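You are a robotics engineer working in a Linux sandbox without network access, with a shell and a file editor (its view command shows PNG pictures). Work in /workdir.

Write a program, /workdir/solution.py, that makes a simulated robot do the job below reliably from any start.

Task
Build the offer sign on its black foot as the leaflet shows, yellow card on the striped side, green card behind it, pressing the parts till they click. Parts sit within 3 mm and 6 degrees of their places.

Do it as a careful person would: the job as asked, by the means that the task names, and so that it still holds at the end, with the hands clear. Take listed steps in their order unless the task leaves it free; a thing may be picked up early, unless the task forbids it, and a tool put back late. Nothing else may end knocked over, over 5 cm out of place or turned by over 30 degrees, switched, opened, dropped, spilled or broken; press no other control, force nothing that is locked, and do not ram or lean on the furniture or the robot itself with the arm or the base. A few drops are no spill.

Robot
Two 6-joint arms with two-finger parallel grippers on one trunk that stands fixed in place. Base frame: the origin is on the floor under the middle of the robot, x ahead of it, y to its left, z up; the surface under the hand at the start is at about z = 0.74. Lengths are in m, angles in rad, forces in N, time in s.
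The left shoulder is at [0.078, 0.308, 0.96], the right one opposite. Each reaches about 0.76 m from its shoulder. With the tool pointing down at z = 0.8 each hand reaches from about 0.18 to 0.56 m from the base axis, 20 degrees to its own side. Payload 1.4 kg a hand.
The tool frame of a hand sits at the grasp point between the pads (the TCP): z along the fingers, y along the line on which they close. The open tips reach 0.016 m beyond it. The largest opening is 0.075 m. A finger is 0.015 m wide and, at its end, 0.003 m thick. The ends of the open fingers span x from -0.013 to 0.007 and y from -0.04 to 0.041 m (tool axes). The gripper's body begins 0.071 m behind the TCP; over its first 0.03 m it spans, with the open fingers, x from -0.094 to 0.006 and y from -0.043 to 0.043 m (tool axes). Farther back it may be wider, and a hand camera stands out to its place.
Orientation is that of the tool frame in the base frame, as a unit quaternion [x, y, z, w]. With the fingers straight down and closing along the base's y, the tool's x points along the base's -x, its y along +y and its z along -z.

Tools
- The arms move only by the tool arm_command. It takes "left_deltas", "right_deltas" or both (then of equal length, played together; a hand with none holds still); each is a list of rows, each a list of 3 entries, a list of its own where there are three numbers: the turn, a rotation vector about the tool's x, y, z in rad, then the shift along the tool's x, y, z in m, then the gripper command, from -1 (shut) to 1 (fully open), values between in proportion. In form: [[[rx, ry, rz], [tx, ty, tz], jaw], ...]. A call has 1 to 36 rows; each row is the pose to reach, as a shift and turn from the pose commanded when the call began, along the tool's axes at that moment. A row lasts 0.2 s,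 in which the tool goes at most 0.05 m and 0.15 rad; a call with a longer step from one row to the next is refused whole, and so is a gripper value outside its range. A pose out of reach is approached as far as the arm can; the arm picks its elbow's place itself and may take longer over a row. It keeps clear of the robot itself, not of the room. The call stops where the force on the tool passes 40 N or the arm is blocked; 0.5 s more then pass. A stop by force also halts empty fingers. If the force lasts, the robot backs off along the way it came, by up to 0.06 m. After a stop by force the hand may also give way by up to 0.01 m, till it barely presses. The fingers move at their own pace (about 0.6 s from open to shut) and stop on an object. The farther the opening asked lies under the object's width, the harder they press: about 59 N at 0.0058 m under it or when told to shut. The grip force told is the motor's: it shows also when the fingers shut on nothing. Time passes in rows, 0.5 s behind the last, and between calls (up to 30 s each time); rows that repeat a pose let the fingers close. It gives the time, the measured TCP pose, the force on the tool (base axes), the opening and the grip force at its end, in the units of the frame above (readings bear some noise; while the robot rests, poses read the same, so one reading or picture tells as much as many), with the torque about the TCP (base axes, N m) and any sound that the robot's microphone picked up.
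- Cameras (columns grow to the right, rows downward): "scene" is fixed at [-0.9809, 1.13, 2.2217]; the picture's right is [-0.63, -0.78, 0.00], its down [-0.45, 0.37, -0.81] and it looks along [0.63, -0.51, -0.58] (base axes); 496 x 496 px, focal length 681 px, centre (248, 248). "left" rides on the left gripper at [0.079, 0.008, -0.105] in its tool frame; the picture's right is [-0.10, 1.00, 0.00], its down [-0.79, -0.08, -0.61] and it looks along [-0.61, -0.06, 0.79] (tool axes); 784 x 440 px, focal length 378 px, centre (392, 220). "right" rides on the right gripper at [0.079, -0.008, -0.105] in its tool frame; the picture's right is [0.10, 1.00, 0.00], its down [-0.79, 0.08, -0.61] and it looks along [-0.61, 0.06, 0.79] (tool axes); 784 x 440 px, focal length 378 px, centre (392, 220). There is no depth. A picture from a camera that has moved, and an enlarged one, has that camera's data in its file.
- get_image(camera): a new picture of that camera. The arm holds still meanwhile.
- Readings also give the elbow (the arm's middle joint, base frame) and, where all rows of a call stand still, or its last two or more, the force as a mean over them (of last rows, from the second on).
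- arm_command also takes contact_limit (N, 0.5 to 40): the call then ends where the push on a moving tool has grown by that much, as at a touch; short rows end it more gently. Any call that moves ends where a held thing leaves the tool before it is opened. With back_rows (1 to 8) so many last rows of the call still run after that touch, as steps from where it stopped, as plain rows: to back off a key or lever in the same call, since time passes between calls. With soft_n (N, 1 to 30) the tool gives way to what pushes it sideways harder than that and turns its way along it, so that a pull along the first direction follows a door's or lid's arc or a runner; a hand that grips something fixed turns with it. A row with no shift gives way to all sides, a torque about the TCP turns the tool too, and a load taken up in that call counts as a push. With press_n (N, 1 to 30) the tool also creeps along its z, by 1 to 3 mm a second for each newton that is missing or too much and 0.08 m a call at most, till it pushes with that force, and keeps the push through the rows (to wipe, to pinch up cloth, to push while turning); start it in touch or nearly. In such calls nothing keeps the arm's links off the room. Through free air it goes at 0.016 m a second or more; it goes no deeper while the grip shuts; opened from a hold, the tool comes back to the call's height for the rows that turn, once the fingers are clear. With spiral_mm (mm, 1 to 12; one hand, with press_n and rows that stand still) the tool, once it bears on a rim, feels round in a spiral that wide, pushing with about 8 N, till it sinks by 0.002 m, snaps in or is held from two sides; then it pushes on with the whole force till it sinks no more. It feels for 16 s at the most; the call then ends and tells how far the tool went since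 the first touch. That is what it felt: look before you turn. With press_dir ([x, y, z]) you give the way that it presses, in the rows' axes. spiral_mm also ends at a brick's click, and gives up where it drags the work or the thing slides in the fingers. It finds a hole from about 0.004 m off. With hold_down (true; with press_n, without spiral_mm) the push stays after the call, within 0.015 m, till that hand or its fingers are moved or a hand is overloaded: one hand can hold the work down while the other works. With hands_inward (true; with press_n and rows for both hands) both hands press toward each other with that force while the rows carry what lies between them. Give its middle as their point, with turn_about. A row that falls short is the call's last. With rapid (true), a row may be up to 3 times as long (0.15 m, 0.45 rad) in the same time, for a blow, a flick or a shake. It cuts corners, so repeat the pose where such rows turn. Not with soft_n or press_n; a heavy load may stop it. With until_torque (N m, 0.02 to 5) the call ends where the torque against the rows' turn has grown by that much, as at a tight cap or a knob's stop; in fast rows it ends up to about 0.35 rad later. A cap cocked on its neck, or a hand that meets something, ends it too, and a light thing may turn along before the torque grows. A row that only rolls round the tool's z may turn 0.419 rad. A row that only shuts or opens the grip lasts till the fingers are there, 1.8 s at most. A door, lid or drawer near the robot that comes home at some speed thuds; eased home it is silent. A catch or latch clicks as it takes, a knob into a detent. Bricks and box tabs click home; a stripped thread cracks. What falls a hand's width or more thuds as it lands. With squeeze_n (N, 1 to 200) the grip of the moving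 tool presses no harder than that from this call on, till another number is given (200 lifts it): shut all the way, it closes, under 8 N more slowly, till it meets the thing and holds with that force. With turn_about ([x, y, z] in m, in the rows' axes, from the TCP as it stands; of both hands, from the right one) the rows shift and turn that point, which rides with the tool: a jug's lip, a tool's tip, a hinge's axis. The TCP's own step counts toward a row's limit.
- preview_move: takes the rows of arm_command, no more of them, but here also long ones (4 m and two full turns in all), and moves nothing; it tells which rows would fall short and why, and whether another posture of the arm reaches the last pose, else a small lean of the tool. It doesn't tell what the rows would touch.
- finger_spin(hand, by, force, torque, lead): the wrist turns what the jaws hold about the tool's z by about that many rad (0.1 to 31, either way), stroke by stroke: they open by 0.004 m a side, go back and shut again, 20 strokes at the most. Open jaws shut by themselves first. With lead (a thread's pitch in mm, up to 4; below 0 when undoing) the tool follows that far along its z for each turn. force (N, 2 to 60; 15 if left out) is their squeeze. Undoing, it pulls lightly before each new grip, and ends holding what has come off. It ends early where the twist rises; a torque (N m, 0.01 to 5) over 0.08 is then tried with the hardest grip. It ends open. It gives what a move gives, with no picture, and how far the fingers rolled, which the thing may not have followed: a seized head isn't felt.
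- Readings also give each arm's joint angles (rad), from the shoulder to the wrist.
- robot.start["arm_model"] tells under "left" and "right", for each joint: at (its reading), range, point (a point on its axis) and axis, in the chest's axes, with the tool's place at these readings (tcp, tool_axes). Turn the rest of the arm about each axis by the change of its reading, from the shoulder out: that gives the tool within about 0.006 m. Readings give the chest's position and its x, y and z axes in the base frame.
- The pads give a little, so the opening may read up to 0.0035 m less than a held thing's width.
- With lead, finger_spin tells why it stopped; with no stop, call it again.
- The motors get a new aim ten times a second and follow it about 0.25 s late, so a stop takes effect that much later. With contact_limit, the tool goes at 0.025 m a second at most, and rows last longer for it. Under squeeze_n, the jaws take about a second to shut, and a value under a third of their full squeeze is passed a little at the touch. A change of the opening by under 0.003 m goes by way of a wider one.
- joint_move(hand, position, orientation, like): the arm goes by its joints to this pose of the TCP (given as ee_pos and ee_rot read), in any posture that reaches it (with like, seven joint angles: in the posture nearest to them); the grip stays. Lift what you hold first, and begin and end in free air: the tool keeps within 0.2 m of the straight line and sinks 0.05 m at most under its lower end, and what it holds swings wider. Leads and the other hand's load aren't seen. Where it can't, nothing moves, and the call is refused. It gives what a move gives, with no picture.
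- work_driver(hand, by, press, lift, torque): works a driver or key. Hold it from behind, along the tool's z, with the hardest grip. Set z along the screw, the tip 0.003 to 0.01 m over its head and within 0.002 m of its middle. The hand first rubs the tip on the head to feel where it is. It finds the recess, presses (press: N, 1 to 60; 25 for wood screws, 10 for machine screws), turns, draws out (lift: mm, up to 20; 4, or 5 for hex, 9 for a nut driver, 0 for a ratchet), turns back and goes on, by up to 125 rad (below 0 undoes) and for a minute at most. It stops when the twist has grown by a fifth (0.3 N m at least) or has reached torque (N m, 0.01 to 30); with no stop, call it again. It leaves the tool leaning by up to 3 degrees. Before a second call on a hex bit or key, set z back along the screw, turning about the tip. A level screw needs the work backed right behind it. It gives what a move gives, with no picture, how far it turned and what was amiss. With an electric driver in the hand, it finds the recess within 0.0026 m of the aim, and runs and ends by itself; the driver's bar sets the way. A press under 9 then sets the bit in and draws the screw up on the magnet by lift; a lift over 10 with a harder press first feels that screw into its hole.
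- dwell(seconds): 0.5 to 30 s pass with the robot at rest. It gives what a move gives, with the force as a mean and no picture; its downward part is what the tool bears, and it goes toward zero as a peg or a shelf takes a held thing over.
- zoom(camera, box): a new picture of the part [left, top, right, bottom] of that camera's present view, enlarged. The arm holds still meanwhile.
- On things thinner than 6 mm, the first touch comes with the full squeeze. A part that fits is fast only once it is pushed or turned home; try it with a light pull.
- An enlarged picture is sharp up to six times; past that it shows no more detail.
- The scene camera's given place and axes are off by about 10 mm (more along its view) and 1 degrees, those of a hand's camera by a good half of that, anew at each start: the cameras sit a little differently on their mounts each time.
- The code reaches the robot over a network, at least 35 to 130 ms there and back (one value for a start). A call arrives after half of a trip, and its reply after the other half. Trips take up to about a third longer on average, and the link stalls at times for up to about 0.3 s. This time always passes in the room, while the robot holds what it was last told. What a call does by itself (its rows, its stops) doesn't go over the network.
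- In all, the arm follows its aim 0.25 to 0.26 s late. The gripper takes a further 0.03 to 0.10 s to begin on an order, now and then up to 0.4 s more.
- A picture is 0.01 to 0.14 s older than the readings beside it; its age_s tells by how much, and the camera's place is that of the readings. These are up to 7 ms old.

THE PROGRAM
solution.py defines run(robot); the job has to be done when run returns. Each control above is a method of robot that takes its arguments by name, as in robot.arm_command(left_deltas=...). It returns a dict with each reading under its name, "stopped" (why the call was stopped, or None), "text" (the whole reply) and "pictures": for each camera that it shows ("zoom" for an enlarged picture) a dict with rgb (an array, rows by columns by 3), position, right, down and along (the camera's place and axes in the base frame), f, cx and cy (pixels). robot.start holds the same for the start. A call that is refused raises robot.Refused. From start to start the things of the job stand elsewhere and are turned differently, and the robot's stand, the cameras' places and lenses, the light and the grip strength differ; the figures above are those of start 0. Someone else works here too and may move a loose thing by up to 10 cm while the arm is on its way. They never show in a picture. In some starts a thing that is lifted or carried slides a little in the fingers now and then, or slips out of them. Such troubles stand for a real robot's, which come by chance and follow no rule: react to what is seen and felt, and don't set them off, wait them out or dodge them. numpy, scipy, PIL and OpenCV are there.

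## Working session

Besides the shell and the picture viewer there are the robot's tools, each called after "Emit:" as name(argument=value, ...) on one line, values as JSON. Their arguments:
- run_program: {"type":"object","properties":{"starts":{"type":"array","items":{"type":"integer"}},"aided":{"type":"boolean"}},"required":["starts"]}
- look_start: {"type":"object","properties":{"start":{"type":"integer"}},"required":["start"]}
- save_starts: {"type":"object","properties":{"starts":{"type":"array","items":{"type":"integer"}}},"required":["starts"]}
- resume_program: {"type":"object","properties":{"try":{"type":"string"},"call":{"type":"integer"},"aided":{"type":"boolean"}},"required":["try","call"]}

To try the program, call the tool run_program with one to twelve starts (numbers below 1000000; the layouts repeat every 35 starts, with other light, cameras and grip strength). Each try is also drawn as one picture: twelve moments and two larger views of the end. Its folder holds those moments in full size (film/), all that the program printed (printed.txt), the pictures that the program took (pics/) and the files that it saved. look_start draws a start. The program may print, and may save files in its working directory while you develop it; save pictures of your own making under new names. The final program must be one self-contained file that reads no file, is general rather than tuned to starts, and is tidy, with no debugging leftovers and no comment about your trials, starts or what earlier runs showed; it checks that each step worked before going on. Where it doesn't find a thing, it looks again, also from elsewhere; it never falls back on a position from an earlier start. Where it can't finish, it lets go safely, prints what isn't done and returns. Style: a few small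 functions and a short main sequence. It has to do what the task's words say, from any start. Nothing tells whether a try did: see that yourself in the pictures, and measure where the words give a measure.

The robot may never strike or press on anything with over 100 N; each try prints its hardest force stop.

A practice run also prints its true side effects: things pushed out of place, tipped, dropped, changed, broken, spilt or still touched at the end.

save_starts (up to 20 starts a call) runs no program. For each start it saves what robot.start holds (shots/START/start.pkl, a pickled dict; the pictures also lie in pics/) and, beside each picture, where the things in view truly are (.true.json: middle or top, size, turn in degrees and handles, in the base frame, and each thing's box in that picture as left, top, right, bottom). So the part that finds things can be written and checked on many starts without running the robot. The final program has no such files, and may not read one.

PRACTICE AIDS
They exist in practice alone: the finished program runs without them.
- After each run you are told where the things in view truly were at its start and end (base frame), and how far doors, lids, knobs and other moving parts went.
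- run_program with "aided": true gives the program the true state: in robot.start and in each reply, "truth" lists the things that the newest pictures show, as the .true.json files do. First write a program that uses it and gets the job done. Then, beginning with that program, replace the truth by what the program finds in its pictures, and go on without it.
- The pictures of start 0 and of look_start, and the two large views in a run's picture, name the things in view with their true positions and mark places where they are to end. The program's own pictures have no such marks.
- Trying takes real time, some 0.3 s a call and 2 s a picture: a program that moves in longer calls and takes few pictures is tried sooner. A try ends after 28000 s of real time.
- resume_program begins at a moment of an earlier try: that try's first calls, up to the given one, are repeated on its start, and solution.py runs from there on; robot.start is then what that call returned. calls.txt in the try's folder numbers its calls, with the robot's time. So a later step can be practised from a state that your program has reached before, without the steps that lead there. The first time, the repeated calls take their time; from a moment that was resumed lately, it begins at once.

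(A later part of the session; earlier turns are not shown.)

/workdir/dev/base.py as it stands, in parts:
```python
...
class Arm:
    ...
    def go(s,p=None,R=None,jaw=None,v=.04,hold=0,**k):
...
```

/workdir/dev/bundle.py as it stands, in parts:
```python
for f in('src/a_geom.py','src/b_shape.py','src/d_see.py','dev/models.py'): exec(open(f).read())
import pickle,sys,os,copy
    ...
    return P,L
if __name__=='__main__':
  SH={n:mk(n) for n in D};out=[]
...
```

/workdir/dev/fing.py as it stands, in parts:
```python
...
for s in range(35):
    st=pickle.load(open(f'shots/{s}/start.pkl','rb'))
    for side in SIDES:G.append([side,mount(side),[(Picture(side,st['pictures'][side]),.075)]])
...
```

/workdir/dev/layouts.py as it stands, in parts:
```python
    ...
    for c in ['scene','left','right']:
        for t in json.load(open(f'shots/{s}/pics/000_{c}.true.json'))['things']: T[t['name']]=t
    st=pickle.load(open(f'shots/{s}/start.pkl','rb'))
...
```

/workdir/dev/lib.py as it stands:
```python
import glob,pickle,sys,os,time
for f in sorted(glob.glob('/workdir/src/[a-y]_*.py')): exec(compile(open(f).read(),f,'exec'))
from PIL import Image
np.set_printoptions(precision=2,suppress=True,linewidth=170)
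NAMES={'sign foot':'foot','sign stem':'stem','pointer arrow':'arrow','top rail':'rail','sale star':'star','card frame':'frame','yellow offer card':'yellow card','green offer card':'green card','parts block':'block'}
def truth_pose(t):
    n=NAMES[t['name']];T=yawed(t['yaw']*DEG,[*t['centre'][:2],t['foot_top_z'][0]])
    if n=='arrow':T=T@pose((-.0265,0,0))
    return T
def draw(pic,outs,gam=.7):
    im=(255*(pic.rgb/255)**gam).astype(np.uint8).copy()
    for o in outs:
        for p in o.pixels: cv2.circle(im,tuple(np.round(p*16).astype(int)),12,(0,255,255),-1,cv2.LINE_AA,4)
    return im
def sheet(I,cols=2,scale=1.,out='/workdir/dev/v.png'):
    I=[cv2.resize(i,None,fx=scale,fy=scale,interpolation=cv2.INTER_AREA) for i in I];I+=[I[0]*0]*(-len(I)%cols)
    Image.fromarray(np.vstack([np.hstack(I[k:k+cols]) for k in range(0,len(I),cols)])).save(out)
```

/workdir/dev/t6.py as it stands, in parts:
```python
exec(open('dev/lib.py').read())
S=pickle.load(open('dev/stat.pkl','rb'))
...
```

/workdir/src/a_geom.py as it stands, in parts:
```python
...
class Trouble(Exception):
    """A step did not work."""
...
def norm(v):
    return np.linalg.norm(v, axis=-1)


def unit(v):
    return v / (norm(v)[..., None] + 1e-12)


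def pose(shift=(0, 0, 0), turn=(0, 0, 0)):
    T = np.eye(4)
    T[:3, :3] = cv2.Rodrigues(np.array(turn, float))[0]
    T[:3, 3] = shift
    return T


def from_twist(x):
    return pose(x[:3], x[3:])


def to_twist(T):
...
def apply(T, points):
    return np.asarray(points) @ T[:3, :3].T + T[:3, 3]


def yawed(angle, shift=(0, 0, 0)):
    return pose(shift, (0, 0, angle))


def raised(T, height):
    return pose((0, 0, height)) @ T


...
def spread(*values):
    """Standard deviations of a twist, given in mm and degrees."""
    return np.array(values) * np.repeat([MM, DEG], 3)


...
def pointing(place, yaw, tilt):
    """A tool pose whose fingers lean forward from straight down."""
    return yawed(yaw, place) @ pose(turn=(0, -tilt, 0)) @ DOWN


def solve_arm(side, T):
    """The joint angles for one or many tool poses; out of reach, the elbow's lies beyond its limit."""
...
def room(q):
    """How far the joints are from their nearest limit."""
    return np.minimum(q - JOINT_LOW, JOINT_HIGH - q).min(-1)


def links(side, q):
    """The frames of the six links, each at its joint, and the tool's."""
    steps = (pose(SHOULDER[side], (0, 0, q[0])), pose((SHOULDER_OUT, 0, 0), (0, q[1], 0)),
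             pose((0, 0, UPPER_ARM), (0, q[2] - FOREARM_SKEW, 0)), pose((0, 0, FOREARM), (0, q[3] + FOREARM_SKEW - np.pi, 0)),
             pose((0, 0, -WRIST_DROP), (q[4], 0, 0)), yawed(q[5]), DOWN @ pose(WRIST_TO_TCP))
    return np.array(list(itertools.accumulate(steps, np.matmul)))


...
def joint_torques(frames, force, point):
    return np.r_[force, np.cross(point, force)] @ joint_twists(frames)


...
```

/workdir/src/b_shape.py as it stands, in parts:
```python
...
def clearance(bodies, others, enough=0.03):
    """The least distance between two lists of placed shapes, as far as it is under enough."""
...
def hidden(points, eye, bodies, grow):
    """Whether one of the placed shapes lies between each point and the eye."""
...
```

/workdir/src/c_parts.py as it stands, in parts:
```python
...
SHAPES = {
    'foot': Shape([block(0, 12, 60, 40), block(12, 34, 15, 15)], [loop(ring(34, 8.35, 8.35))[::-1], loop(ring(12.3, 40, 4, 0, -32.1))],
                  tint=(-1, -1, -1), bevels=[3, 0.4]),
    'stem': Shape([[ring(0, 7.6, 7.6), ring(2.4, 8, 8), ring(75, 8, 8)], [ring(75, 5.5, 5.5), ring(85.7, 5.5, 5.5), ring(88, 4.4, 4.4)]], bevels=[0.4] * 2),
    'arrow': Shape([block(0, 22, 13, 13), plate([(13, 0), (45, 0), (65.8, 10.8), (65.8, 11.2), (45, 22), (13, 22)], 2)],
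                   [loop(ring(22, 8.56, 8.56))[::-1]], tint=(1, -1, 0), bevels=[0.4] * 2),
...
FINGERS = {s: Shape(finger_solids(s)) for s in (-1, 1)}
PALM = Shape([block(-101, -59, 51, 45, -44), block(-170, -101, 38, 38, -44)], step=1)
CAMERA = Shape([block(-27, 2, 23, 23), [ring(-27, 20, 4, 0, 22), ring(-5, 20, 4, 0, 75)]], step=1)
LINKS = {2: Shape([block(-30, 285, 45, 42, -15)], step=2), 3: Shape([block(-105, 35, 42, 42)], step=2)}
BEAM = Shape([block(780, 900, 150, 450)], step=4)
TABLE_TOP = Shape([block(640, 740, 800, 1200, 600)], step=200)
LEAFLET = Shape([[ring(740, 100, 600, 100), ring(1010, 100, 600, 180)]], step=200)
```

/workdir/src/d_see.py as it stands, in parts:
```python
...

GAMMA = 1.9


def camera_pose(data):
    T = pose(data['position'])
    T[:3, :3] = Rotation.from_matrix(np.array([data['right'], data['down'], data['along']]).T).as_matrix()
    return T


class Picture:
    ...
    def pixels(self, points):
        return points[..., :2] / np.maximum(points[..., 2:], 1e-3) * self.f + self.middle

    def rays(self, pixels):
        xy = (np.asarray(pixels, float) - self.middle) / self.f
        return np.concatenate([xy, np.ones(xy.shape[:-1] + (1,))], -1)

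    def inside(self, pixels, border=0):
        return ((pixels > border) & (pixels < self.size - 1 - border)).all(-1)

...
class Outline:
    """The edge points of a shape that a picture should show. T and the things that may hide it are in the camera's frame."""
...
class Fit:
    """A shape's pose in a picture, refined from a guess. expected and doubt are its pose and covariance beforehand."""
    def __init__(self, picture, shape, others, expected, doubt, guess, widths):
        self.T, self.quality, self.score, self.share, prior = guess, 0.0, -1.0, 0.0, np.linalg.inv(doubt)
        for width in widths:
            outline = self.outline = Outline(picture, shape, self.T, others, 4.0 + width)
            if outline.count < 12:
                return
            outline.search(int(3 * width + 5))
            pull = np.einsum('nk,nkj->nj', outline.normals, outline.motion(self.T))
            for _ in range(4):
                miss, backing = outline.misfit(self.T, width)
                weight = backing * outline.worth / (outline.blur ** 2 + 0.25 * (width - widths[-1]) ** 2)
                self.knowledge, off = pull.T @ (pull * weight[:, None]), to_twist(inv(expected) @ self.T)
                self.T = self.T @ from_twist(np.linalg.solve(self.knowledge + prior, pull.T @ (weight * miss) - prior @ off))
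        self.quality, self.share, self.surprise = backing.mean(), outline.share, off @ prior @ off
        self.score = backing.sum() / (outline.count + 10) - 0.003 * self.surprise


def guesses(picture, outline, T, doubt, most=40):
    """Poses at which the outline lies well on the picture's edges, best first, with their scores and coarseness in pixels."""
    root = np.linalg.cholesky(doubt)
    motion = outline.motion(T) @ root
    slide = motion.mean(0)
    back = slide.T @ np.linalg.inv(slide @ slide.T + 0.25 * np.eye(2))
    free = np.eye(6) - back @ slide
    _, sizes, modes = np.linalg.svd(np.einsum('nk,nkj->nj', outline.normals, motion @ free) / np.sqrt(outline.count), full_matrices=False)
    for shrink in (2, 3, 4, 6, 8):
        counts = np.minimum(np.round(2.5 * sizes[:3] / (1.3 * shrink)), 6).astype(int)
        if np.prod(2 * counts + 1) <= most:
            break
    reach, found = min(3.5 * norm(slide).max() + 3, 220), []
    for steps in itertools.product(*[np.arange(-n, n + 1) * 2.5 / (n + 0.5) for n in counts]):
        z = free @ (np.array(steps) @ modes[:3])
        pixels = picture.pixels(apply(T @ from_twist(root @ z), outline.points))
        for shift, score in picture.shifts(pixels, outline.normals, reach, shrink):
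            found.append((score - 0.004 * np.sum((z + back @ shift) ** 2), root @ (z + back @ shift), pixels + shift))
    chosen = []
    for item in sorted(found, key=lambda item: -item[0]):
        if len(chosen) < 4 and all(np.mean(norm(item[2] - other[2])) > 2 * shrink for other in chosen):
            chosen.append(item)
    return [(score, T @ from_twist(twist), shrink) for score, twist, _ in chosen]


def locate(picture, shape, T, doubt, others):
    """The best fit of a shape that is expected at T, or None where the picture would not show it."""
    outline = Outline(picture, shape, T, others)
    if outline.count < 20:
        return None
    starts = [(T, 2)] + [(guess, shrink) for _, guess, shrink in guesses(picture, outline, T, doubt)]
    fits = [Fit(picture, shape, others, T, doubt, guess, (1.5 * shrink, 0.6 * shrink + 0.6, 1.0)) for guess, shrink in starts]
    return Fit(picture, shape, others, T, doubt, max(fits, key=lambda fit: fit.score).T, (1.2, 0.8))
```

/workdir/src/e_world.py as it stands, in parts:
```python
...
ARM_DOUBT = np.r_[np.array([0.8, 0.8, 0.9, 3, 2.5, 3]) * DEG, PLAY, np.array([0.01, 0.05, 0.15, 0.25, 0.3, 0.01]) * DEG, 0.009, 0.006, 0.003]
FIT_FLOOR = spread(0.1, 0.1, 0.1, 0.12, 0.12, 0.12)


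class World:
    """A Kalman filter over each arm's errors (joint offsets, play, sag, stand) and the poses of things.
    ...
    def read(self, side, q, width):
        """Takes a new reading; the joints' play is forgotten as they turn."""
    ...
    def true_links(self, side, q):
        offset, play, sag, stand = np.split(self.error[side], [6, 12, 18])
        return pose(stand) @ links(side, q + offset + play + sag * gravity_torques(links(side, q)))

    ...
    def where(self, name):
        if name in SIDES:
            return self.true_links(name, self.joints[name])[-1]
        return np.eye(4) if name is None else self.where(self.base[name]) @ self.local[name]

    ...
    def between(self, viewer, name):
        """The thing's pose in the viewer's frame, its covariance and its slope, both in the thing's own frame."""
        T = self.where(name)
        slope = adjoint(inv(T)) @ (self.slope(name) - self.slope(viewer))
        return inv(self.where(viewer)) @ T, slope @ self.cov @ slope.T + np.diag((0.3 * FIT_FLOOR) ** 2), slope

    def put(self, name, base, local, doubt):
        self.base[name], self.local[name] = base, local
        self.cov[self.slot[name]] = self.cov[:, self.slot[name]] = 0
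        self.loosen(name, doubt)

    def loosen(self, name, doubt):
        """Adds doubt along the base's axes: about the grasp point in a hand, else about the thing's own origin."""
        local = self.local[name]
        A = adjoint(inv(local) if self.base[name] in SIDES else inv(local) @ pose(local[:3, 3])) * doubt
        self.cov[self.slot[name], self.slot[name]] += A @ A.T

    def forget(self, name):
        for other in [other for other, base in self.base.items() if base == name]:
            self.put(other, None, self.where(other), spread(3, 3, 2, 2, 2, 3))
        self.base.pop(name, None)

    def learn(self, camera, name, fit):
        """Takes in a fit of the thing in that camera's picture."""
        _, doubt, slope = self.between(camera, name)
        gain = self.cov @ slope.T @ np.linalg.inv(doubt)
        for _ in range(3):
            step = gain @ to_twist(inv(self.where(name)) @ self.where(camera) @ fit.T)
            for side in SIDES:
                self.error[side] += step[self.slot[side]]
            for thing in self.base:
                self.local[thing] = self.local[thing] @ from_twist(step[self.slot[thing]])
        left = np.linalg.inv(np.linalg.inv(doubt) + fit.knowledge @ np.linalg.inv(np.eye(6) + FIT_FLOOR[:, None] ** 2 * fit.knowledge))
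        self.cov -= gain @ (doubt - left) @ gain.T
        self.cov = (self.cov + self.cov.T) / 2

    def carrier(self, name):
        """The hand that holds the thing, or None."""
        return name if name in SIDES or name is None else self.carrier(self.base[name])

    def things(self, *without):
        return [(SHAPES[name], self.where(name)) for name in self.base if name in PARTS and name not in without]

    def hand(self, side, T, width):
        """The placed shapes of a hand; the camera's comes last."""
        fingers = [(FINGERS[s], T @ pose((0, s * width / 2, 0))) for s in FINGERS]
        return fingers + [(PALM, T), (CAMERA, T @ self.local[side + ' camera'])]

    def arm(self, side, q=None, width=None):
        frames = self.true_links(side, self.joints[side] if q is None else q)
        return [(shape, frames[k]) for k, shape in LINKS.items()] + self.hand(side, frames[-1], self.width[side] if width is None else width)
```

```bash
cd /workdir && python3 - <<'EOF'
s=open('src/d_see.py').read()
s=s.replace("len(chosen) < 4","len(chosen) < 5")
a=s.index('def locate(')
s=s[:a]+'''def locate(picture, shape, T, doubt, others):
    """The best fit of a shape that is expected at T, or None where the picture would not show it.

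    What rival fits of nearly the same merit dispute is left in doubt.
    """
    outline = Outline(picture, shape, T, others)
    if outline.count < 20:
        return None
    starts = [(T, 2)] + [(guess, shrink) for _, guess, shrink in guesses(picture, outline, T, doubt)]
    fits = [Fit(picture, shape, others, T, doubt, guess, (1.5 * shrink, 0.6 * shrink + 0.6, 1.0)) for guess, shrink in starts]
    first = max(fits, key=lambda fit: fit.score)
    best = Fit(picture, shape, others, T, doubt, first.T, (1.2, 0.8))
    if best.quality:
        rivals = [(np.exp((fit.score - first.score) / 0.02), to_twist(inv(first.T) @ fit.T)) for fit in fits if fit.score > first.score - 0.1]
        floor = np.diag(FIT_FLOOR ** 2) + sum(odds * np.outer(d, d) for odds, d in rivals) / sum(odds for odds, _ in rivals)
        prior, trust = np.linalg.inv(doubt), np.linalg.inv(np.eye(6) + best.knowledge @ floor)
        best.doubt = np.linalg.inv(prior + trust @ best.knowledge)
        best.T = T @ from_twist(best.doubt @ trust @ (prior + best.knowledge) @ to_twist(inv(T) @ best.T))
    return best


'''
s=s.replace("GAMMA = 1.9\n","GAMMA = 1.9\nFIT_FLOOR = spread(0.1, 0.1, 0.1, 0.12, 0.12, 0.12)\n")
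s=s.replace("self.T, self.quality, self.score, self.share, prior = guess, 0.0, -1.0, 0.0, np.linalg.inv(doubt)","self.T, prior = guess, np.linalg.inv(doubt)\n        self.quality = self.score = self.share = self.surprise = 0.0")
open('src/d_see.py','w').write(s)
s=open('src/e_world.py').read()
s=s.replace("FIT_FLOOR = spread(0.1, 0.1, 0.1, 0.12, 0.12, 0.12)\n","")
s=s.replace('''        left = np.linalg.inv(np.linalg.inv(doubt) + fit.knowledge @ np.linalg.inv(np.eye(6) + FIT_FLOOR[:, None] ** 2 * fit.knowledge))
        self.cov -= gain @ (doubt - left) @ gain.T''','''        self.cov -= gain @ (doubt - fit.doubt) @ gain.T''')
s=s.replace('''    def things(self, *without):
        return [(SHAPES[name], self.where(name)) for name in self.base if name in PARTS and name not in without]
''','''    def scene(self, *without):
        return {name: self.where(name) for name in self.base if name in SHAPES and name not in without}
''')
s=s.replace('''    def hand(self, side, T, width):
        """The placed shapes of a hand; the camera's comes last."""
        fingers = [(FINGERS[s], T @ pose((0, s * width / 2, 0))) for s in FINGERS]
        return fingers + [(PALM, T), (CAMERA, T @ self.local[side + ' camera'])]

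    def arm(self, side, q=None, width=None):
        frames = self.true_links(side, self.joints[side] if q is None else q)
        return [(shape, frames[k]) for k, shape in LINKS.items()] + self.hand(side, frames[-1], self.width[side] if width is None else width)
''','''    def arm(self, side, q=None, width=None):
        """The placed shapes of an arm: the two fingers first, the camera last."""
        frames = self.true_links(side, self.joints[side] if q is None else q)
        T, width = frames[-1], self.width[side] if width is None else width
        return ([(FINGERS[s], T @ pose((0, s * width / 2, 0))) for s in FINGERS] + [(PALM, T)]
                + [(shape, frames[k]) for k, shape in LINKS.items()] + [(CAMERA, T @ self.local[side + ' camera'])])


def placed(scene):
    return [(SHAPES[name], T) for name, T in scene.items()]
''')
open('src/e_world.py','w').write(s)
s=open('src/c_parts.py').read()
s+='''class Part:
    """How a part is held and where it goes; lengths in mm, in the part's own frame.

    grips: (grasp point, closing axis, width, cost); mate, seat: the part that takes it, and where;
    turns: its symmetry; entry: how far over the seat it begins to fit tightly; clear: how far over it it is free;
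    span: how far from its middle it fits; short: how far over the seat it is let go.
    """

    def __init__(self, grips, mate=None, seat=(0, 0, 0), turns=1, entry=0, clear=0, span=8, short=0):
        self.mate, self.seat = mate, pose(np.array(seat) * MM)
        self.turns = np.array([yawed(k * 2 * np.pi / turns) for k in range(turns)])
        self.entry, self.clear, self.span, self.short = entry * MM, max(entry, clear) * MM, span * MM, short * MM
        grips = [(pointing(np.array(point) * MM, (flip + 90 * (axis == 'x')) * DEG, tilt * DEG), width * MM, cost)
                 for point, axis, width, cost in grips for flip in (0, 180) for tilt in range(-30, 76, 5)]
        self.grips, self.widths, self.costs = (np.array(column) for column in zip(*grips))


CARD_GRIPS = [((0, 0, 78), 'y', 2, 0), ((-20, 0, 78), 'y', 2, 1), ((20, 0, 78), 'y', 2, 1)]
PARTS = {
    'foot': Part([((0, 0, 32), axis, 30, 0) for axis in 'xy']),
    'stem': Part([((0, 0, 56), axis, 16, 0) for axis in 'xy'], 'foot', (0, 0, 12), turns=4, entry=22),
    'arrow': Part([((0, 0, 20), 'y', 26, 0), ((28, 0, 20), 'y', 4, 4)], 'stem', (0, 0, 22), entry=53, clear=66),
    'frame': Part([((x, 0, 29), 'y', 18, abs(x) / 8) for x in (-6, 0, 6)] + [((x, 0, 88), 'y', 18, 5) for x in (-54, 54)],
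                  'stem', (0, 0, 75), turns=2, entry=13, span=5.5),
    'green card': Part(CARD_GRIPS, 'frame', (0, 3.85, 23.8), turns=2, entry=74, clear=82, span=30),
    'yellow card': Part(CARD_GRIPS, 'frame', (0, -3.85, 23.8), turns=2, entry=74, clear=82, span=30, short=13),
    'rail': Part([((0, 0, 18.2), 'y', 18, 0)], 'frame', (0, 0, 98.3), turns=2, entry=7.2, span=40),
    'star': Part([((0, 0, 38), 'y', 4, 0), ((0, 0, 40), 'x', 54, 6)], 'rail', (0, 0, 11.5), turns=2, entry=8.8, span=3.5),
}
STEPS = list(PARTS)[1:]
ON_BLOCK = {'green card': ((0, -0.0585, 0.006), spread(1, 0.7, 0.5, 2.5, 0.5, 1)), 'yellow card': ((0, -0.0135, 0.006), spread(1, 0.7, 0.5, 2.5, 0.5, 1)),
            'frame': ((0, 0.05, 0.0235), spread(0.7, 0.7, 0.5, 0.7, 0.7, 2))}


'''
open('src/c_parts.py','w').write(s)
EOF
cat > src/f_rig.py <<'EOF'
# ---------------------------------------------------------------- arms and cameras

OPEN = 0.075
GOOD_FIT = 0.52
HOME = {side: solve_arm(side, pointing((0.28, s * 0.34, 1.01), -s * 30 * DEG, 15 * DEG)) for side, s in zip(SIDES, (1, -1))}


def tool_reading(reply, side):
    return pose(reply[side + '_ee_pos'], Rotation.from_quat(reply[side + '_ee_rot']).as_rotvec())


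class Rig:
    """The robot's arms and hand cameras, and what they have found out."""

    def __init__(self, robot):
        self.robot, self.world, self.clicks = robot, World(), 0
        self.room = [(TABLE_TOP, np.eye(4)), (BEAM, np.eye(4))]
        self.note(robot.start)
        self.aim, self.jaw = dict(self.world.joints), dict.fromkeys(SIDES, OPEN)
        self.weight = dict.fromkeys(SIDES, 0.0)
        self.lens, self.views = {}, []
        for side in SIDES:
            data = robot.start['pictures'][side]
            self.lens[side] = Picture(side, data)
            self.world.put(side + ' camera', side, inv(tool_reading(robot.start, side)) @ camera_pose(data), spread(4, 4, 7, 0.6, 0.6, 0.6))
            self.world.put('fingers', side, np.eye(4), spread(0.2, 0.2, 0.2, 0.1, 0.1, 0.1))
            self.measure(self.lens[side], 'fingers')
        self.world.forget('fingers')

    def note(self, reply):
        for side in SIDES:
            self.world.read(side, solve_arm(side, tool_reading(reply, side)), reply[side + '_gripper_width'])
        self.clicks += 'click' in reply['text']
        return reply

    def drive(self, side, path, pace=0.04, hold=0):
        """Plays a path of commanded joint angles, at most pace a row."""
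        rows = []
        for a, b in zip([self.aim[side]] + path, path):
            poses = [links(side, q)[-1] for q in np.linspace(a, b, 9)]
            length, angle = 8 * np.max([gap(*pair) for pair in zip(poses, poses[1:])], 0)
            rows += list(np.linspace(a, b, int(1.05 * max(length / pace, angle / 0.13)) + 2)[1:])
        rows += rows[-1:] * hold
        for k in range(0, len(rows), 36):
            back, jaw = inv(links(side, self.aim[side])[-1]), float(2 * self.jaw[side] / OPEN - 1)
            twists = [to_twist(back @ links(side, q)[-1]).tolist() for q in rows[k:k + 36]]
            reply = self.note(self.robot.arm_command(**{side + '_deltas': [[x[3:], x[:3], jaw] for x in twists]}))
            self.aim[side] = rows[k:k + 36][-1]
            if reply['stopped']:
                self.aim[side] = self.world.joints[side]
                raise Trouble(f'the {side} arm was stopped: {reply["stopped"]}')

    def pushing(self, side, q, force, point=None):
        """The command under which the soft arm stays at q while its tool pushes upward with this force."""
        frames = links(side, q)
        return q + joint_torques(frames, force * UP, frames[-1, :3, 3] if point is None else point) / STIFFNESS

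    def joints_for(self, side, T):
        q = self.world.joints_for(side, T)
        if room(q) < -0.03:
            raise Trouble(f'the {side} arm cannot reach there')
        return self.pushing(side, q.clip(JOINT_LOW, JOINT_HIGH), self.weight[side])

    def glide(self, side, goal, pace=0.015):
        """Moves the tool along a straight line."""
        start = self.world.where(side)
        step = to_twist(inv(start) @ goal)
        shares = np.linspace(0, 1, int(norm(step[:3]) / 0.03) + 2)[1:]
        self.drive(side, [self.joints_for(side, start @ from_twist(step * s)) for s in shares], pace, hold=1)

    def settle(self, side, goal, within=0.4 * MM):
        """Corrects the command until the tool is at the goal, in spite of the joints' friction."""
        q = self.world.joints_for(side, goal)
        for _ in range(5):
            distance, angle = gap(self.world.where(side), goal)
            log('    settle', round(distance / MM, 2), round(angle / DEG, 2))  #D
            if distance + 0.04 * angle < within + 0.2 * MM:
                break
            self.drive(side, [(self.aim[side] + 0.9 * (q - self.world.joints[side])).clip(JOINT_LOW, JOINT_HIGH)], 0.01, hold=1)

    def grip(self, side, width):
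        if width != self.jaw[side]:
            self.jaw[side] = width
            self.drive(side, [self.aim[side]], hold=3)

    def held(self, side):
        return next((name for name in PARTS if self.world.base.get(name) == side), None)

    def travel(self, side, goal, pace=0.04):
        """Goes to these joint angles along a path that keeps clear of all that is known."""
        if abs(goal - self.world.joints[side]).max() > 0.02:
            path = find_path(self.world, self.room, side, goal)
            self.drive(side, [self.pushing(side, q, self.weight[side]) for q in path], pace, hold=1)

    def shoot(self, side, points=None):
        """A picture from that hand, enlarged round these points if there are any."""
        if points is not None:
            lens = self.lens[side]
            seen = apply(inv(self.world.where(side + ' camera')), points)
            at = lens.pixels(seen).clip(0, lens.size)
            half = lens.size / 2 * np.clip(((np.ptp(at, axis=0) + 14) / lens.size).max(), 1 / 6, 1)
            middle = ((at.min(0) + at.max(0)) / 2).clip(half, lens.size - half)
            if half[0] < 0.4 * lens.size[0]:
                box = [int(v) for v in np.round(np.r_[middle - half, middle + half])]
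                return Picture(side, self.note(self.robot.zoom(camera=side, box=box))['pictures']['zoom'])
        return Picture(side, self.note(self.robot.get_image(camera=side))['pictures'][side])

    def screens(self, side, name):
        """What may hide the thing from that hand's camera, in the camera's frame and with a margin."""
        world = self.world
        groups = ((placed(world.scene(name)), 0.0), (world.arm(side)[:3] + world.arm(OTHER[side]) + self.room[1:2], 1.2 * MM))
        back = inv(world.where(side + ' camera'))
        return [] if name == 'fingers' else [([(shape, back @ T) for shape, T in bodies], grow) for bodies, grow in groups]

    def fit(self, picture, name):
        T, doubt, _ = self.world.between(picture.side + ' camera', name)
        return locate(picture, SHAPES[name], T, doubt, self.screens(picture.side, name))

    def measure(self, picture, name, slack=None):
        """Fits a thing to the picture: True if it is there, False if it is not, None if the picture would not show it.

        With slack it may have shifted by about that much.
        """
        world = self.world
        fit = self.fit(picture, name)
        if slack is not None and fit and (fit.quality < GOOD_FIT + 0.1 or fit.surprise > 16):
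            before = world.cov.copy()
            world.loosen(name, slack)
            wide = self.fit(picture, name)
            if wide and wide.quality > GOOD_FIT and wide.score > fit.score + 0.04:
                log('  shifted', name)  #D
                fit = wide
            else:
                world.cov = before
        show(self, picture, name, fit)  #D
        if fit is None or fit.quality < GOOD_FIT or fit.surprise > 35:
            return None if fit is None else False
        world.learn(picture.side + ' camera', name, fit)
        return True


EOF
cat > src/g_find.py <<'EOF'
# ---------------------------------------------------------------- finding things

# Bounds on log(red/green), log(green/blue) and log(green), all against the table's.
COLOURS = {'yellow': ((-0.3, 0.5, -0.4), (0.08, 9, 9)), 'white': ((-0.33, -0.4, 0.03), (-0.1, -0.13, 9)), 'red': ((0.5, -0.5, -9), (9, 0.2, 9)),
           'orange': ((0.22, 0.3, -9), (9, 9, 9)), 'green': ((-9, 0.15, -0.8), (-0.35, 9, 9)), 'table': ((-0.12, -0.15, -0.8), (0.12, 0.2, 0.35))}
# By which patch a thing is spotted: its colour, its middle (mm) and its usual area as seen (square mm).
BEACONS = {'foot': ('yellow', (0, -32, 12), 450), 'arrow': ('red', (18, 0, 12), 1000), 'star': ('orange', (0, 0, 30), 1100),
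           'block': ('green', (0, -58, 42), 1500), 'rail': ('white', (0, 0, 10), 2000), 'stem': ('white', (0, 0, 83), 200)}
# Where the hands look from: x, y to the hand's own side, z, yaw inward and tilt.
LOOKOUTS = ((0.27, 0.14, 1.04, 10, 12), (0.23, 0.15, 1.0, 12, -3), (0.31, 0.14, 1.09, 8, 24), (0.3, 0.33, 1.05, 30, 15),
            (0.38, 0.13, 1.03, -5, 15), (0.3, 0.3, 1.03, -10, 8), (0.42, 0.28, 1.03, 50, 15), (0.25, 0.3, 1.0, 30, -3))
ON_TABLE = spread(1, 1, 0.3, 0.1, 0.1, 1)


def colour_masks(picture):
    level = np.log(picture.rgb + 4)
    hue = np.dstack([level[..., 0] - level[..., 1], level[..., 1] - level[..., 2], level[..., 1]])
    brown = hue[((hue[..., :2] > (0.06, 0.1)) & (hue[..., :2] < (0.45, 0.6))).all(2) & (hue[..., 2] > 3.5)]
    if len(brown) > 500:
        hue -= np.median(brown[brown[:, 2] > np.percentile(brown[:, 2], 75) - 0.35], 0)
    return {name: ((hue > low) & (hue < high)).all(2) for name, (low, high) in COLOURS.items()}


def patches(rig, picture, masks, name):
    """Where patches of the thing's colour and size lie, likeliest first."""
    colour, middle, usual = BEACONS[name]
    camera, known = rig.world.where(picture.side + ' camera'), placed(rig.world.scene(name))
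    mask = cv2.morphologyEx(masks[colour].astype(np.uint8), cv2.MORPH_CLOSE, np.ones((3, 3)))
    _, _, stats, centres = cv2.connectedComponentsWithStats(mask)
    found = []
    for count, ray in zip(stats[1:, 4], picture.rays(centres[1:]) @ camera[:3, :3].T):
        depth = (TABLE + middle[2] * MM - camera[2, 3]) / min(ray[2], -0.01)
        place, odd = camera[:3, 3] + depth * ray, abs(np.log(count * (depth / picture.f / MM) ** 2 / usual))
        if odd < 1.7 and 0.14 < place[0] < 0.8 and abs(place[1]) < 0.5 and not hidden(place[None], camera[:3, 3], known, 1 * MM)[0]:
            found.append((odd, place))
    return [place for _, place in sorted(found, key=lambda item: item[0])[:8]]


def recognise(rig, picture, name, starts, slack):
    """The best fit of the thing near any of these poses, and the pose that it began from."""
    world, camera, ranked, fits = rig.world, picture.side + ' camera', [], []
    screens = rig.screens(picture.side, name)
    for T in starts:
        world.put(name, None, T, slack)
        seen, doubt, _ = world.between(camera, name)
        outline = Outline(picture, SHAPES[name], seen, screens)
        if outline.count > 20 and outline.share > 0.5:
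            ranked.append((guesses(picture, outline, seen, doubt, most=3)[0][0], T))
    for _, T in sorted(ranked, key=lambda item: -item[0])[:5]:
        world.put(name, None, T, slack)
        fits.append((rig.fit(picture, name), T))
    world.forget(name)
    return max([(fit, T) for fit, T in fits if fit and fit.share > 0.6], key=lambda item: item[0].score, default=(None, None))


def spot(rig, picture, masks, name):
    """Tries the patches of the thing's colour; the best are checked in enlarged pictures."""
    world, side, middle = rig.world, picture.side, np.array(BEACONS[name][1]) * MM
    slack, tried = spread(12, 12, 0.3, 0.1, 0.1, 10), []
    yaws = np.arange(0, 360 / (len(PARTS[name].turns) if name in PARTS else 1), 15) * DEG
    for place in patches(rig, picture, masks, name):
        starts = [yawed(yaw, place) @ pose(-middle) for yaw in yaws]
        fit, _ = recognise(rig, picture, name, starts, slack)
        log('  patch', name, place.round(3), fit and (round(fit.quality, 2), round(fit.share, 2)))  #D
        if fit and fit.quality > GOOD_FIT - 0.05:
            tried.append((fit.score, starts, world.where(side + ' camera') @ fit.T))
    for _, starts, T in sorted(tried, key=lambda item: -item[0])[:3]:
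        close = rig.shoot(side, apply(T, (SHAPES[name].corners - SHAPES[name].centre) * 1.3 + SHAPES[name].centre))
        fit, T = recognise(rig, close, name, starts, slack)
        log('  close', name, fit and (round(fit.quality, 2), round(fit.share, 2)))  #D
        if fit and fit.quality > GOOD_FIT + 0.06:
            found = world.where(side + ' camera') @ fit.T
            world.put(name, None, yawed(np.arctan2(found[1, 0], found[0, 0]), (*found[:2, 3], TABLE)), spread(30, 30, 0.3, 0.1, 0.1, 15))
            if rig.measure(close, name):
                return close
            world.forget(name)
    return None


def find(rig, names, at_least=1):
    """Looks from one lookout after the other until these things are found on the table."""
    world = rig.world
    for name in names:
        world.forget(name)
    for k, (x, y, z, yaw, tilt) in enumerate(LOOKOUTS):
        for side, s in (('right', -1), ('left', 1)):
            if k >= at_least and all(name in world.base for name in names):
                return
            rig.travel(side, solve_arm(side, pointing((x, s * y, z), -s * yaw * DEG, tilt * DEG)))
            picture = rig.shoot(side)
            masks = colour_masks(picture)
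            rig.views.append((picture, masks['table'], world.joints[side]))
            for name in BEACONS:
                if name in world.base and (fit := rig.fit(picture, name)) and fit.share > 0.7:
                    rig.measure(picture, name)
            for name in names:
                if name not in world.base and spot(rig, picture, masks, name) and name == 'block':
                    for thing, (place, doubt) in ON_BLOCK.items():
                        world.put(thing, 'block', pose(place), doubt)
    missing = [name for name in names if name not in world.base]
    if missing:
        raise Trouble('could not find the ' + ' and the '.join(missing))


def open_table(rig, points):
    """Which of these points were seen to be bare table, or lie behind a known thing."""
    world, bare = rig.world, np.zeros(len(points), bool)
    for picture, mask, q in rig.views:
        camera = world.true_links(picture.side, q)[-1] @ world.local[picture.side + ' camera']
        at = picture.pixels(apply(inv(camera), points))
        x, y = np.round(at).astype(int).clip(0, picture.size - 1).T
        bare |= picture.inside(at) & (mask[y, x] | hidden(points, camera[:3, 3], placed(world.scene()), 4 * MM))
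    return bare


EOF
cat > src/h_plan.py <<'EOF'
# ---------------------------------------------------------------- planning

JAW_ROOM = 0.022


def find_path(world, fixtures, side, goal):
    """Joint angles to pass on the way to the goal. Near its ends the path may come as close to things as they do."""
    start, scene = world.joints[side], world.scene()
    load = {name: inv(world.where(side)) @ scene.pop(name) for name in list(scene) if world.carrier(name) == side}
    obstacles = placed(scene) + world.arm(OTHER[side]) + fixtures

    def probe(q):
        bodies = world.arm(side, q)
        tool = bodies[2][1]
        return clearance(bodies + placed({name: tool @ T for name, T in load.items()}), obstacles), tool
    ends = [probe(start), probe(goal)]

    def shortfall(path):
        worst = 0.0
        for a, b in zip([start] + path, path):
            for q in np.linspace(a, b, int(abs(b - a) @ (30, 30, 20, 16, 14, 7)) + 3)[1:]:
                free, tool = probe(q)
                worst = max(worst, min([0.02] + [least - 0.002 + 0.2 * gap(tool, end)[0] for least, end in ends]) - free)
                if worst > best[0]:
                    return worst
        return worst

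    def lifted(height):
        return [world.joints_for(side, raised(T, max(0.0, height - T[2, 3]))).clip(JOINT_LOW + 0.05, JOINT_HIGH - 0.05) for _, T in ends]
    random, best = np.random.default_rng(0), (0.006, None)
    heights = np.arange(min(T[2, 3] for _, T in ends) + 0.03, 1.16, 0.03)
    paths = [[]] + [lifted(z) for z in heights] + [[a, HOME[side], b] for a, b in map(lifted, heights[::2])]
    for _ in range(150):
        a, b = lifted(random.uniform(0.8, 1.15))
        paths.append([a, ((a + b) / 2 + random.normal(0, 0.3, 6)).clip(JOINT_LOW + 0.1, JOINT_HIGH - 0.1), b])
    for k, path in enumerate(paths):
        worst = shortfall(path + [goal])
        if worst <= best[0]:
            best = (worst, path + [goal])
        if worst <= 0:
            break
    log('  path', side, k, len(paths), round(best[0] / MM, 1))  #D
    if best[1] is None:
        raise Trouble(f'no free way for the {side} arm')
    return best[1]


def posture_cost(world, side, tools, lift):
    """How awkward these tool poses are for the arm, there and lifted; infinite out of reach."""
    cost = ((np.arctan2(-tools[..., 2, 0], -tools[..., 2, 2]) - 25 * DEG) / (35 * DEG)) ** 2 + 40 * tools[..., 2, 1] ** 2
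    for T in (tools, raised(tools, lift)):
        q = world.joints_for(side, T)
        cost = cost + np.where(room(q) > 0.04, 2 * np.exp(-room(q).clip(0) / 0.15) + (q[..., 4] / (55 * DEG)) ** 2, np.inf)
    return cost


def crowding_cost(rig, side, tool, width, bodies):
    """How near the arm comes to things with its tool there; infinite if it touches."""
    arm = rig.world.arm(side, rig.world.joints_for(side, tool), width)
    fingers, rest = clearance(arm[:2], bodies), clearance(arm[2:], bodies + rig.room)
    if min(fingers, rest, clearance(arm[:2], rig.room) + 0.5 * MM) < 0.8 * MM:
        return np.inf
    return 4 * np.exp(-fingers / 0.003) + 4 * np.exp(-rest / 0.006)


def pick_costs(rig, scene, name, side):
    """The cost of each of the part's grips where it lies now."""
    part = PARTS[name]
    tools = scene[name] @ part.grips
    costs = part.costs + posture_cost(rig.world, side, tools, 0.03)
    for k in np.flatnonzero(costs < 30):
        costs[k] += crowding_cost(rig, side, tools[k], min(OPEN, part.widths[k] + JAW_ROOM), placed(scene))
    return np.where(costs < 30, costs, np.inf)


def place_costs(rig, name, side, goals, lift):
    """The cost of each symmetric turn and grip at these goals, by reach alone."""
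    return posture_cost(rig.world, side, (goals[..., None, :, :] @ PARTS[name].turns)[..., None, :, :] @ PARTS[name].grips, lift)


class Grasp:
    """The cheapest way to take a part from where it lies to a goal: a hand, a grip and a symmetric turn."""

    def __init__(self, rig, scene, name, goal, lift, picks=None):
        part, self.name, self.goal, self.cost = PARTS[name], name, goal, np.inf
        bodies = placed(scene | {name: goal})
        for side in SIDES:
            costs = (picks[side] if picks else pick_costs(rig, scene, name, side)) + place_costs(rig, name, side, goal, lift)
            for turn, k in zip(*np.unravel_index(np.argsort(costs, None), costs.shape)):
                if costs[turn, k] >= self.cost:
                    break
                cost = costs[turn, k] + crowding_cost(rig, side, goal @ part.turns[turn] @ part.grips[k], part.widths[k] + 0.012, bodies)
                if cost < self.cost:
                    self.cost, self.side, self.turn, self.grip, self.width = cost, side, part.turns[turn], part.grips[k], part.widths[k]


def seat_on(foot, name):
    part = PARTS[name]
    return foot if name == 'foot' else seat_on(foot, part.mate) @ part.seat


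def free_spots(rig, scene, name):
    """Upright poses on the bare table with room round the part, and how crowded each is."""
    shape, others = SHAPES[name], placed({other: T for other, T in scene.items() if other != name})
    x, y = np.mgrid[0.15:0.7:0.005, -0.45:0.45:0.005]
    cells = np.stack([x, y, np.full_like(x, TABLE)], -1)
    points = cells.reshape(-1, 3)
    bare = cv2.medianBlur(open_table(rig, points).reshape(x.shape).astype(np.uint8), 5)
    free = cv2.distanceTransform(np.pad(bare, 1), cv2.DIST_L2, 3)[1:-1, 1:-1] * 0.005 + 0.01
    for other, T in others:
        hull = cv2.convexHull(np.round((apply(T, other.corners)[:, 1::-1] - cells[0, 0, 1::-1]) / 0.005).astype(np.int32))
        free = np.minimum(free, cv2.distanceTransform(cv2.fillConvexPoly(np.ones_like(bare), hull, 0), cv2.DIST_L2, 3) * 0.005)
    spots = np.array([yawed(yaw * DEG, cell) for cell in cells[20:80:3, 30:150:3].reshape(-1, 3) for yaw in range(0, 360, 15)])
    (x0, y0, _), (x1, y1, _) = shape.corners.min(0), shape.corners.max(0)
    cover = np.array([(a, b, 0, 1) for a in np.linspace(x0, x1, 7) for b in np.linspace(y0, y1, 5)])
    at = np.round(((spots @ cover.T)[:, :2] - cells[0, 0, :2, None]) / 0.005).astype(int)
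    least = free[at[:, 0].clip(0, x.shape[0] - 1), at[:, 1].clip(0, x.shape[1] - 1)].min(1)
    return spots[least > 0.022], 8 * np.exp(-least[least > 0.022] / 0.02)


def plan_foot(rig):
    """A move of the foot to where all parts are easiest to set, or None if it may as well stay."""
    scene = rig.world.scene()
    picks = {name: {side: pick_costs(rig, scene, name, side) for side in SIDES} for name in PARTS}
    spots, costs = free_spots(rig, scene, 'foot')
    costs += 8 * norm(spots[:, :2, 3] - scene['foot'][:2, 3]) + 15 * norm(spots[:, :2, 3] - (0.4, 0))
    shortlist = np.argsort(costs)[:1200]
    spots, costs = spots[shortlist], costs[shortlist]
    rough = costs.copy()
    for name, part in PARTS.items():
        by_hand = [(picks[name][side] + place_costs(rig, name, side, seat_on(spots, name), part.clear + 0.015)).min((1, 2)) for side in SIDES]
        rough += np.minimum(np.min(by_hand, 0), 200 if name == 'foot' else 25)

    def building_cost(foot):
        now, total = scene | {'foot': foot}, 0.0
        for name in STEPS:
            total += min(Grasp(rig, now, name, seat_on(foot, name), PARTS[name].clear + 0.015).cost, 25 if name in BEACONS else 60)
            now[name] = seat_on(foot, name)
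        return total
    best = (building_cost(scene['foot']) + 15 * norm(scene['foot'][:2, 3] - (0.4, 0)) - 3, None)
    log('  foot stays', round(best[0], 1))  #D
    for _ in range(min(6, len(spots))):
        k = np.argmin(rough)
        move = Grasp(rig, scene, 'foot', spots[k], 0.03, picks['foot'])
        total = costs[k] + move.cost + building_cost(spots[k])
        log('  foot to', spots[k][:2, 3].round(3), round(np.arctan2(spots[k][1, 0], spots[k][0, 0]) / DEG), round(rough[k], 1), round(total, 1))  #D
        best = min(best, (total, move), key=lambda item: item[0])
        rough[(norm(spots[:, :3, 3] - spots[k, :3, 3]) < 0.04) & (spots[:, :3, 0] @ spots[k, :3, 0] > 0.9)] = np.inf
    return best[1]


def plan_stopover(rig, name, seat):
    """A move of the part to a place on the table from which it can be taken to its seat."""
    scene, part = rig.world.scene(), PARTS[name]
    picks = {side: pick_costs(rig, scene, name, side) for side in SIDES}
    spots, costs = free_spots(rig, scene, name)
    shortlist = np.argsort(costs + 15 * norm(spots[:, :2, 3] - scene[name][:2, 3]))[:3000:3]
    spots, costs = spots[shortlist], costs[shortlist]
    there = {side: place_costs(rig, name, side, spots, 0.03) for side in SIDES}
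    costs += np.min([(picks[side] + there[side]).min((1, 2)) for side in SIDES], 0)
    costs += np.min([(part.costs + there[side] + place_costs(rig, name, side, seat, part.clear + 0.015).min(0)).min((1, 2)) for side in SIDES], 0)
    for k in np.argsort(costs)[:20]:
        move = Grasp(rig, scene, name, spots[k], 0.03, picks)
        if move.cost + Grasp(rig, scene | {name: spots[k]}, name, seat, part.clear + 0.015).cost < np.inf:
            return move
    raise Trouble(f'no way to take hold of the {name}')


def plan_watch(rig, side, points, avoid):
    """Joint angles from which that hand's camera sees these points well, across the directions to avoid."""
    world, target = rig.world, points.mean(0)
    mount, scene = world.local[side + ' camera'], placed(world.scene())
    others = world.arm(OTHER[side])
    views = []
    for yaw, dip, off, distance in itertools.product(range(-180, 180, 12), (18, 27, 36), (21, 42), (0.27, 0.32, 0.38)):
        T = pointing((0, 0, 0), yaw * DEG, (90 - dip - off) * DEG)
        sight = apply(T, (-np.sin(off * DEG), 0, np.cos(off * DEG)))
        T[:3, 3] = target - distance * sight - apply(T, mount[:3, 3])
        cost = 8 * distance + abs(dip - 24) / 20 + sum(4 * (unit(sight[:2]) @ unit(way[:2])) ** 2 for way in avoid)
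        views.append((cost, T))
    costs, tools = (np.array(column) for column in zip(*views))
    q = world.joints_for(side, tools)
    costs += np.where(room(q) > 0.08, 0.4 * norm(q - HOME[side]), np.inf)
    best = (np.inf, None)
    for k in np.argsort(costs):
        if costs[k] >= best[0]:
            break
        arm = world.arm(side, q[k], OPEN)
        if clearance(arm, others, 0.05) > 0.045 and clearance(arm, scene + rig.room) > 0.028:
            eye = arm[-1][1][:3, 3]
            covered = hidden(points + 0.015 * unit(eye - points), eye, arm[:3] + others + scene, 1 * MM).mean()
            best = min(best, (costs[k] + 8 * covered, q[k]), key=lambda item: item[0])
    return best[1]


EOF
cat > dev/plantest.py <<'EOF'
exec(open('dev/lib.py').read())
import json
log=lambda *a:None
show=log
def open_table(rig,p): return (p[:,0]>rig.edge)&(p[:,1]<rig.left)
class Fake:pass
def mkrig(s):
    T={}
    for f in [f'shots/{s}/pics/000_{c}.true.json' for c in('scene','left','right')]:
        for t in json.load(open(f))['things']:
            if t['name'] in NAMES:T[NAMES[t['name']]]=truth_pose(t)
    r=Fake();r.start=pickle.load(open(f'shots/{s}/start.pkl','rb'));rig=Rig(r)
    if 'block' not in T:T['block']=T['frame']@pose((0,-.05,-.024))
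    if 'rail' not in T:T['rail']=yawed(1.57,(.22,.05,.74))
    for n,t in T.items():rig.world.put(n,None,t,ON_TABLE)
    C=np.vstack([apply(t,SHAPES[n].corners) for n,t in T.items()]);rig.edge=C[:,0].min()-.03;rig.left=C[:,1].max()+.03
    rig.room.append((LEAFLET,pose((C[:,0].max()+.02,0,0))))
    return rig
if __name__=='__main__':
  for s in map(int,sys.argv[1:]) if sys.argv[1:] else range(35):
    rig=mkrig(s);t0=time.time();m=plan_foot(rig);W=rig.world;t1=time.time()-t0;o=f'{s} {t1:.0f}s '
    if m: o+=f'{m.side[0]}{m.cost:.0f} {norm(m.goal[:2,3]-W.where("foot")[:2,3]):.2f}->{m.goal[0,3]:.2f},{m.goal[1,3]:.2f},{np.arctan2(m.goal[1,0],m.goal[0,0])/DEG:.0f} ';W.local['foot']=m.goal
    else:o+='stay '
    for n in STEPS:
        seat=seat_on(W.where('foot'),n);g=Grasp(rig,W.scene(),n,seat,PARTS[n].clear+.015)
        if g.cost==np.inf:
            try:m=plan_stopover(rig,n,seat);W.local[n]=m.goal;g=Grasp(rig,W.scene(),n,seat,PARTS[n].clear+.015);o+='*'
            except Trouble:o+=n+' FAIL ';continue
        o+=f'{n[:3]}:{g.side[0]}{np.arctan2(-g.grip[2,0],-g.grip[2,2])/DEG:.0f}'+(f'@{g.grip[0,3]*1e3:.0f}' if g.grip[0,3] else '')+f'({g.cost:.0f}) ';W.local[n]=seat
    print(o,flush=True)
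EOF
export OMP_NUM_THREADS=1; (python3 dev/plantest.py $(seq 0 17) > /tmp/a.txt 2>&1 &  python3 dev/plantest.py $(seq 18 34) > /tmp/b.txt 2>&1; wait); cat /tmp/a.txt /tmp/b.txt
```

```text
Traceback (most recent call last):
  File "/workdir/dev/plantest.py", line 21, in <module>
    rig=mkrig(s);t0=time.time();m=plan_foot(rig);W=rig.world;t1=time.time()-t0;o=f'{s} {t1:.0f}s '
  File "/workdir/dev/plantest.py", line 12, in mkrig
    r=Fake();r.start=pickle.load(open(f'shots/{s}/start.pkl','rb'));rig=Rig(r)
                                                                        ~~~^^^
  File "/workdir/src/f_rig.py", line 27, in __init__
    self.measure(self.lens[side], 'fingers')
    ~~~~~~~~~~~~^^^^^^^^^^^^^^^^^^^^^^^^^^^^
  File "/workdir/src/f_rig.py", line 125, in measure
    fit = self.fit(picture, name)
  File "/workdir/src/f_rig.py", line 117, in fit
    return locate(picture, SHAPES[name], T, doubt, self.screens(picture.side, name))
                                                   ~~~~~~~~~~~~^^^^^^^^^^^^^^^^^^^^
  File "/workdir/src/f_rig.py", line 111, in screens
    groups = ((placed(world.scene(name)), 0.0), (world.arm(side)[:3] + world.arm(OTHER[side]) + self.room[1:2], 1.2 * MM))
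                                                                       ~~~~~~~~~^^^^^^^^^^^^^
  File "/workdir/src/e_world.py", line 108, in arm
    + [(shape, frames[k]) for k, shape in LINKS.items()] + [(CAMERA, T @ self.local[side + ' camera'])])
                                                                         ~~~~~~~~~~^^^^^^^^^^^^^^^^^^
KeyError: 'right camera'
Traceback (most recent call last):
  File "/workdir/dev/plantest.py", line 21, in <module>
    rig=mkrig(s);t0=time.time();m=plan_foot(rig);W=rig.world;t1=time.time()-t0;o=f'{s} {t1:.0f}s '
  File "/workdir/dev/plantest.py", line 12, in mkrig
    r=Fake();r.start=pickle.load(open(f'shots/{s}/start.pkl','rb'));rig=Rig(r)
                                                                        ~~~^^^
  File "/workdir/src/f_rig.py", line 27, in __init__
    self.measure(self.lens[side], 'fingers')
    ~~~~~~~~~~~~^^^^^^^^^^^^^^^^^^^^^^^^^^^^
  File "/workdir/src/f_rig.py", line 125, in measure
    fit = self.fit(picture, name)
  File "/workdir/src/f_rig.py", line 117, in fit
    return locate(picture, SHAPES[name], T, doubt, self.screens(picture.side, name))
                                                   ~~~~~~~~~~~~^^^^^^^^^^^^^^^^^^^^
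  File "/workdir/src/f_rig.py", line 111, in screens
    groups = ((placed(world.scene(name)), 0.0), (world.arm(side)[:3] + world.arm(OTHER[side]) + self.room[1:2], 1.2 * MM))
                                                                       ~~~~~~~~~^^^^^^^^^^^^^
  File "/workdir/src/e_world.py", line 108, in arm
    + [(shape, frames[k]) for k, shape in LINKS.items()] + [(CAMERA, T @ self.local[side + ' camera'])])
                                                                         ~~~~~~~~~~^^^^^^^^^^^^^^^^^^
KeyError: 'right camera'
```

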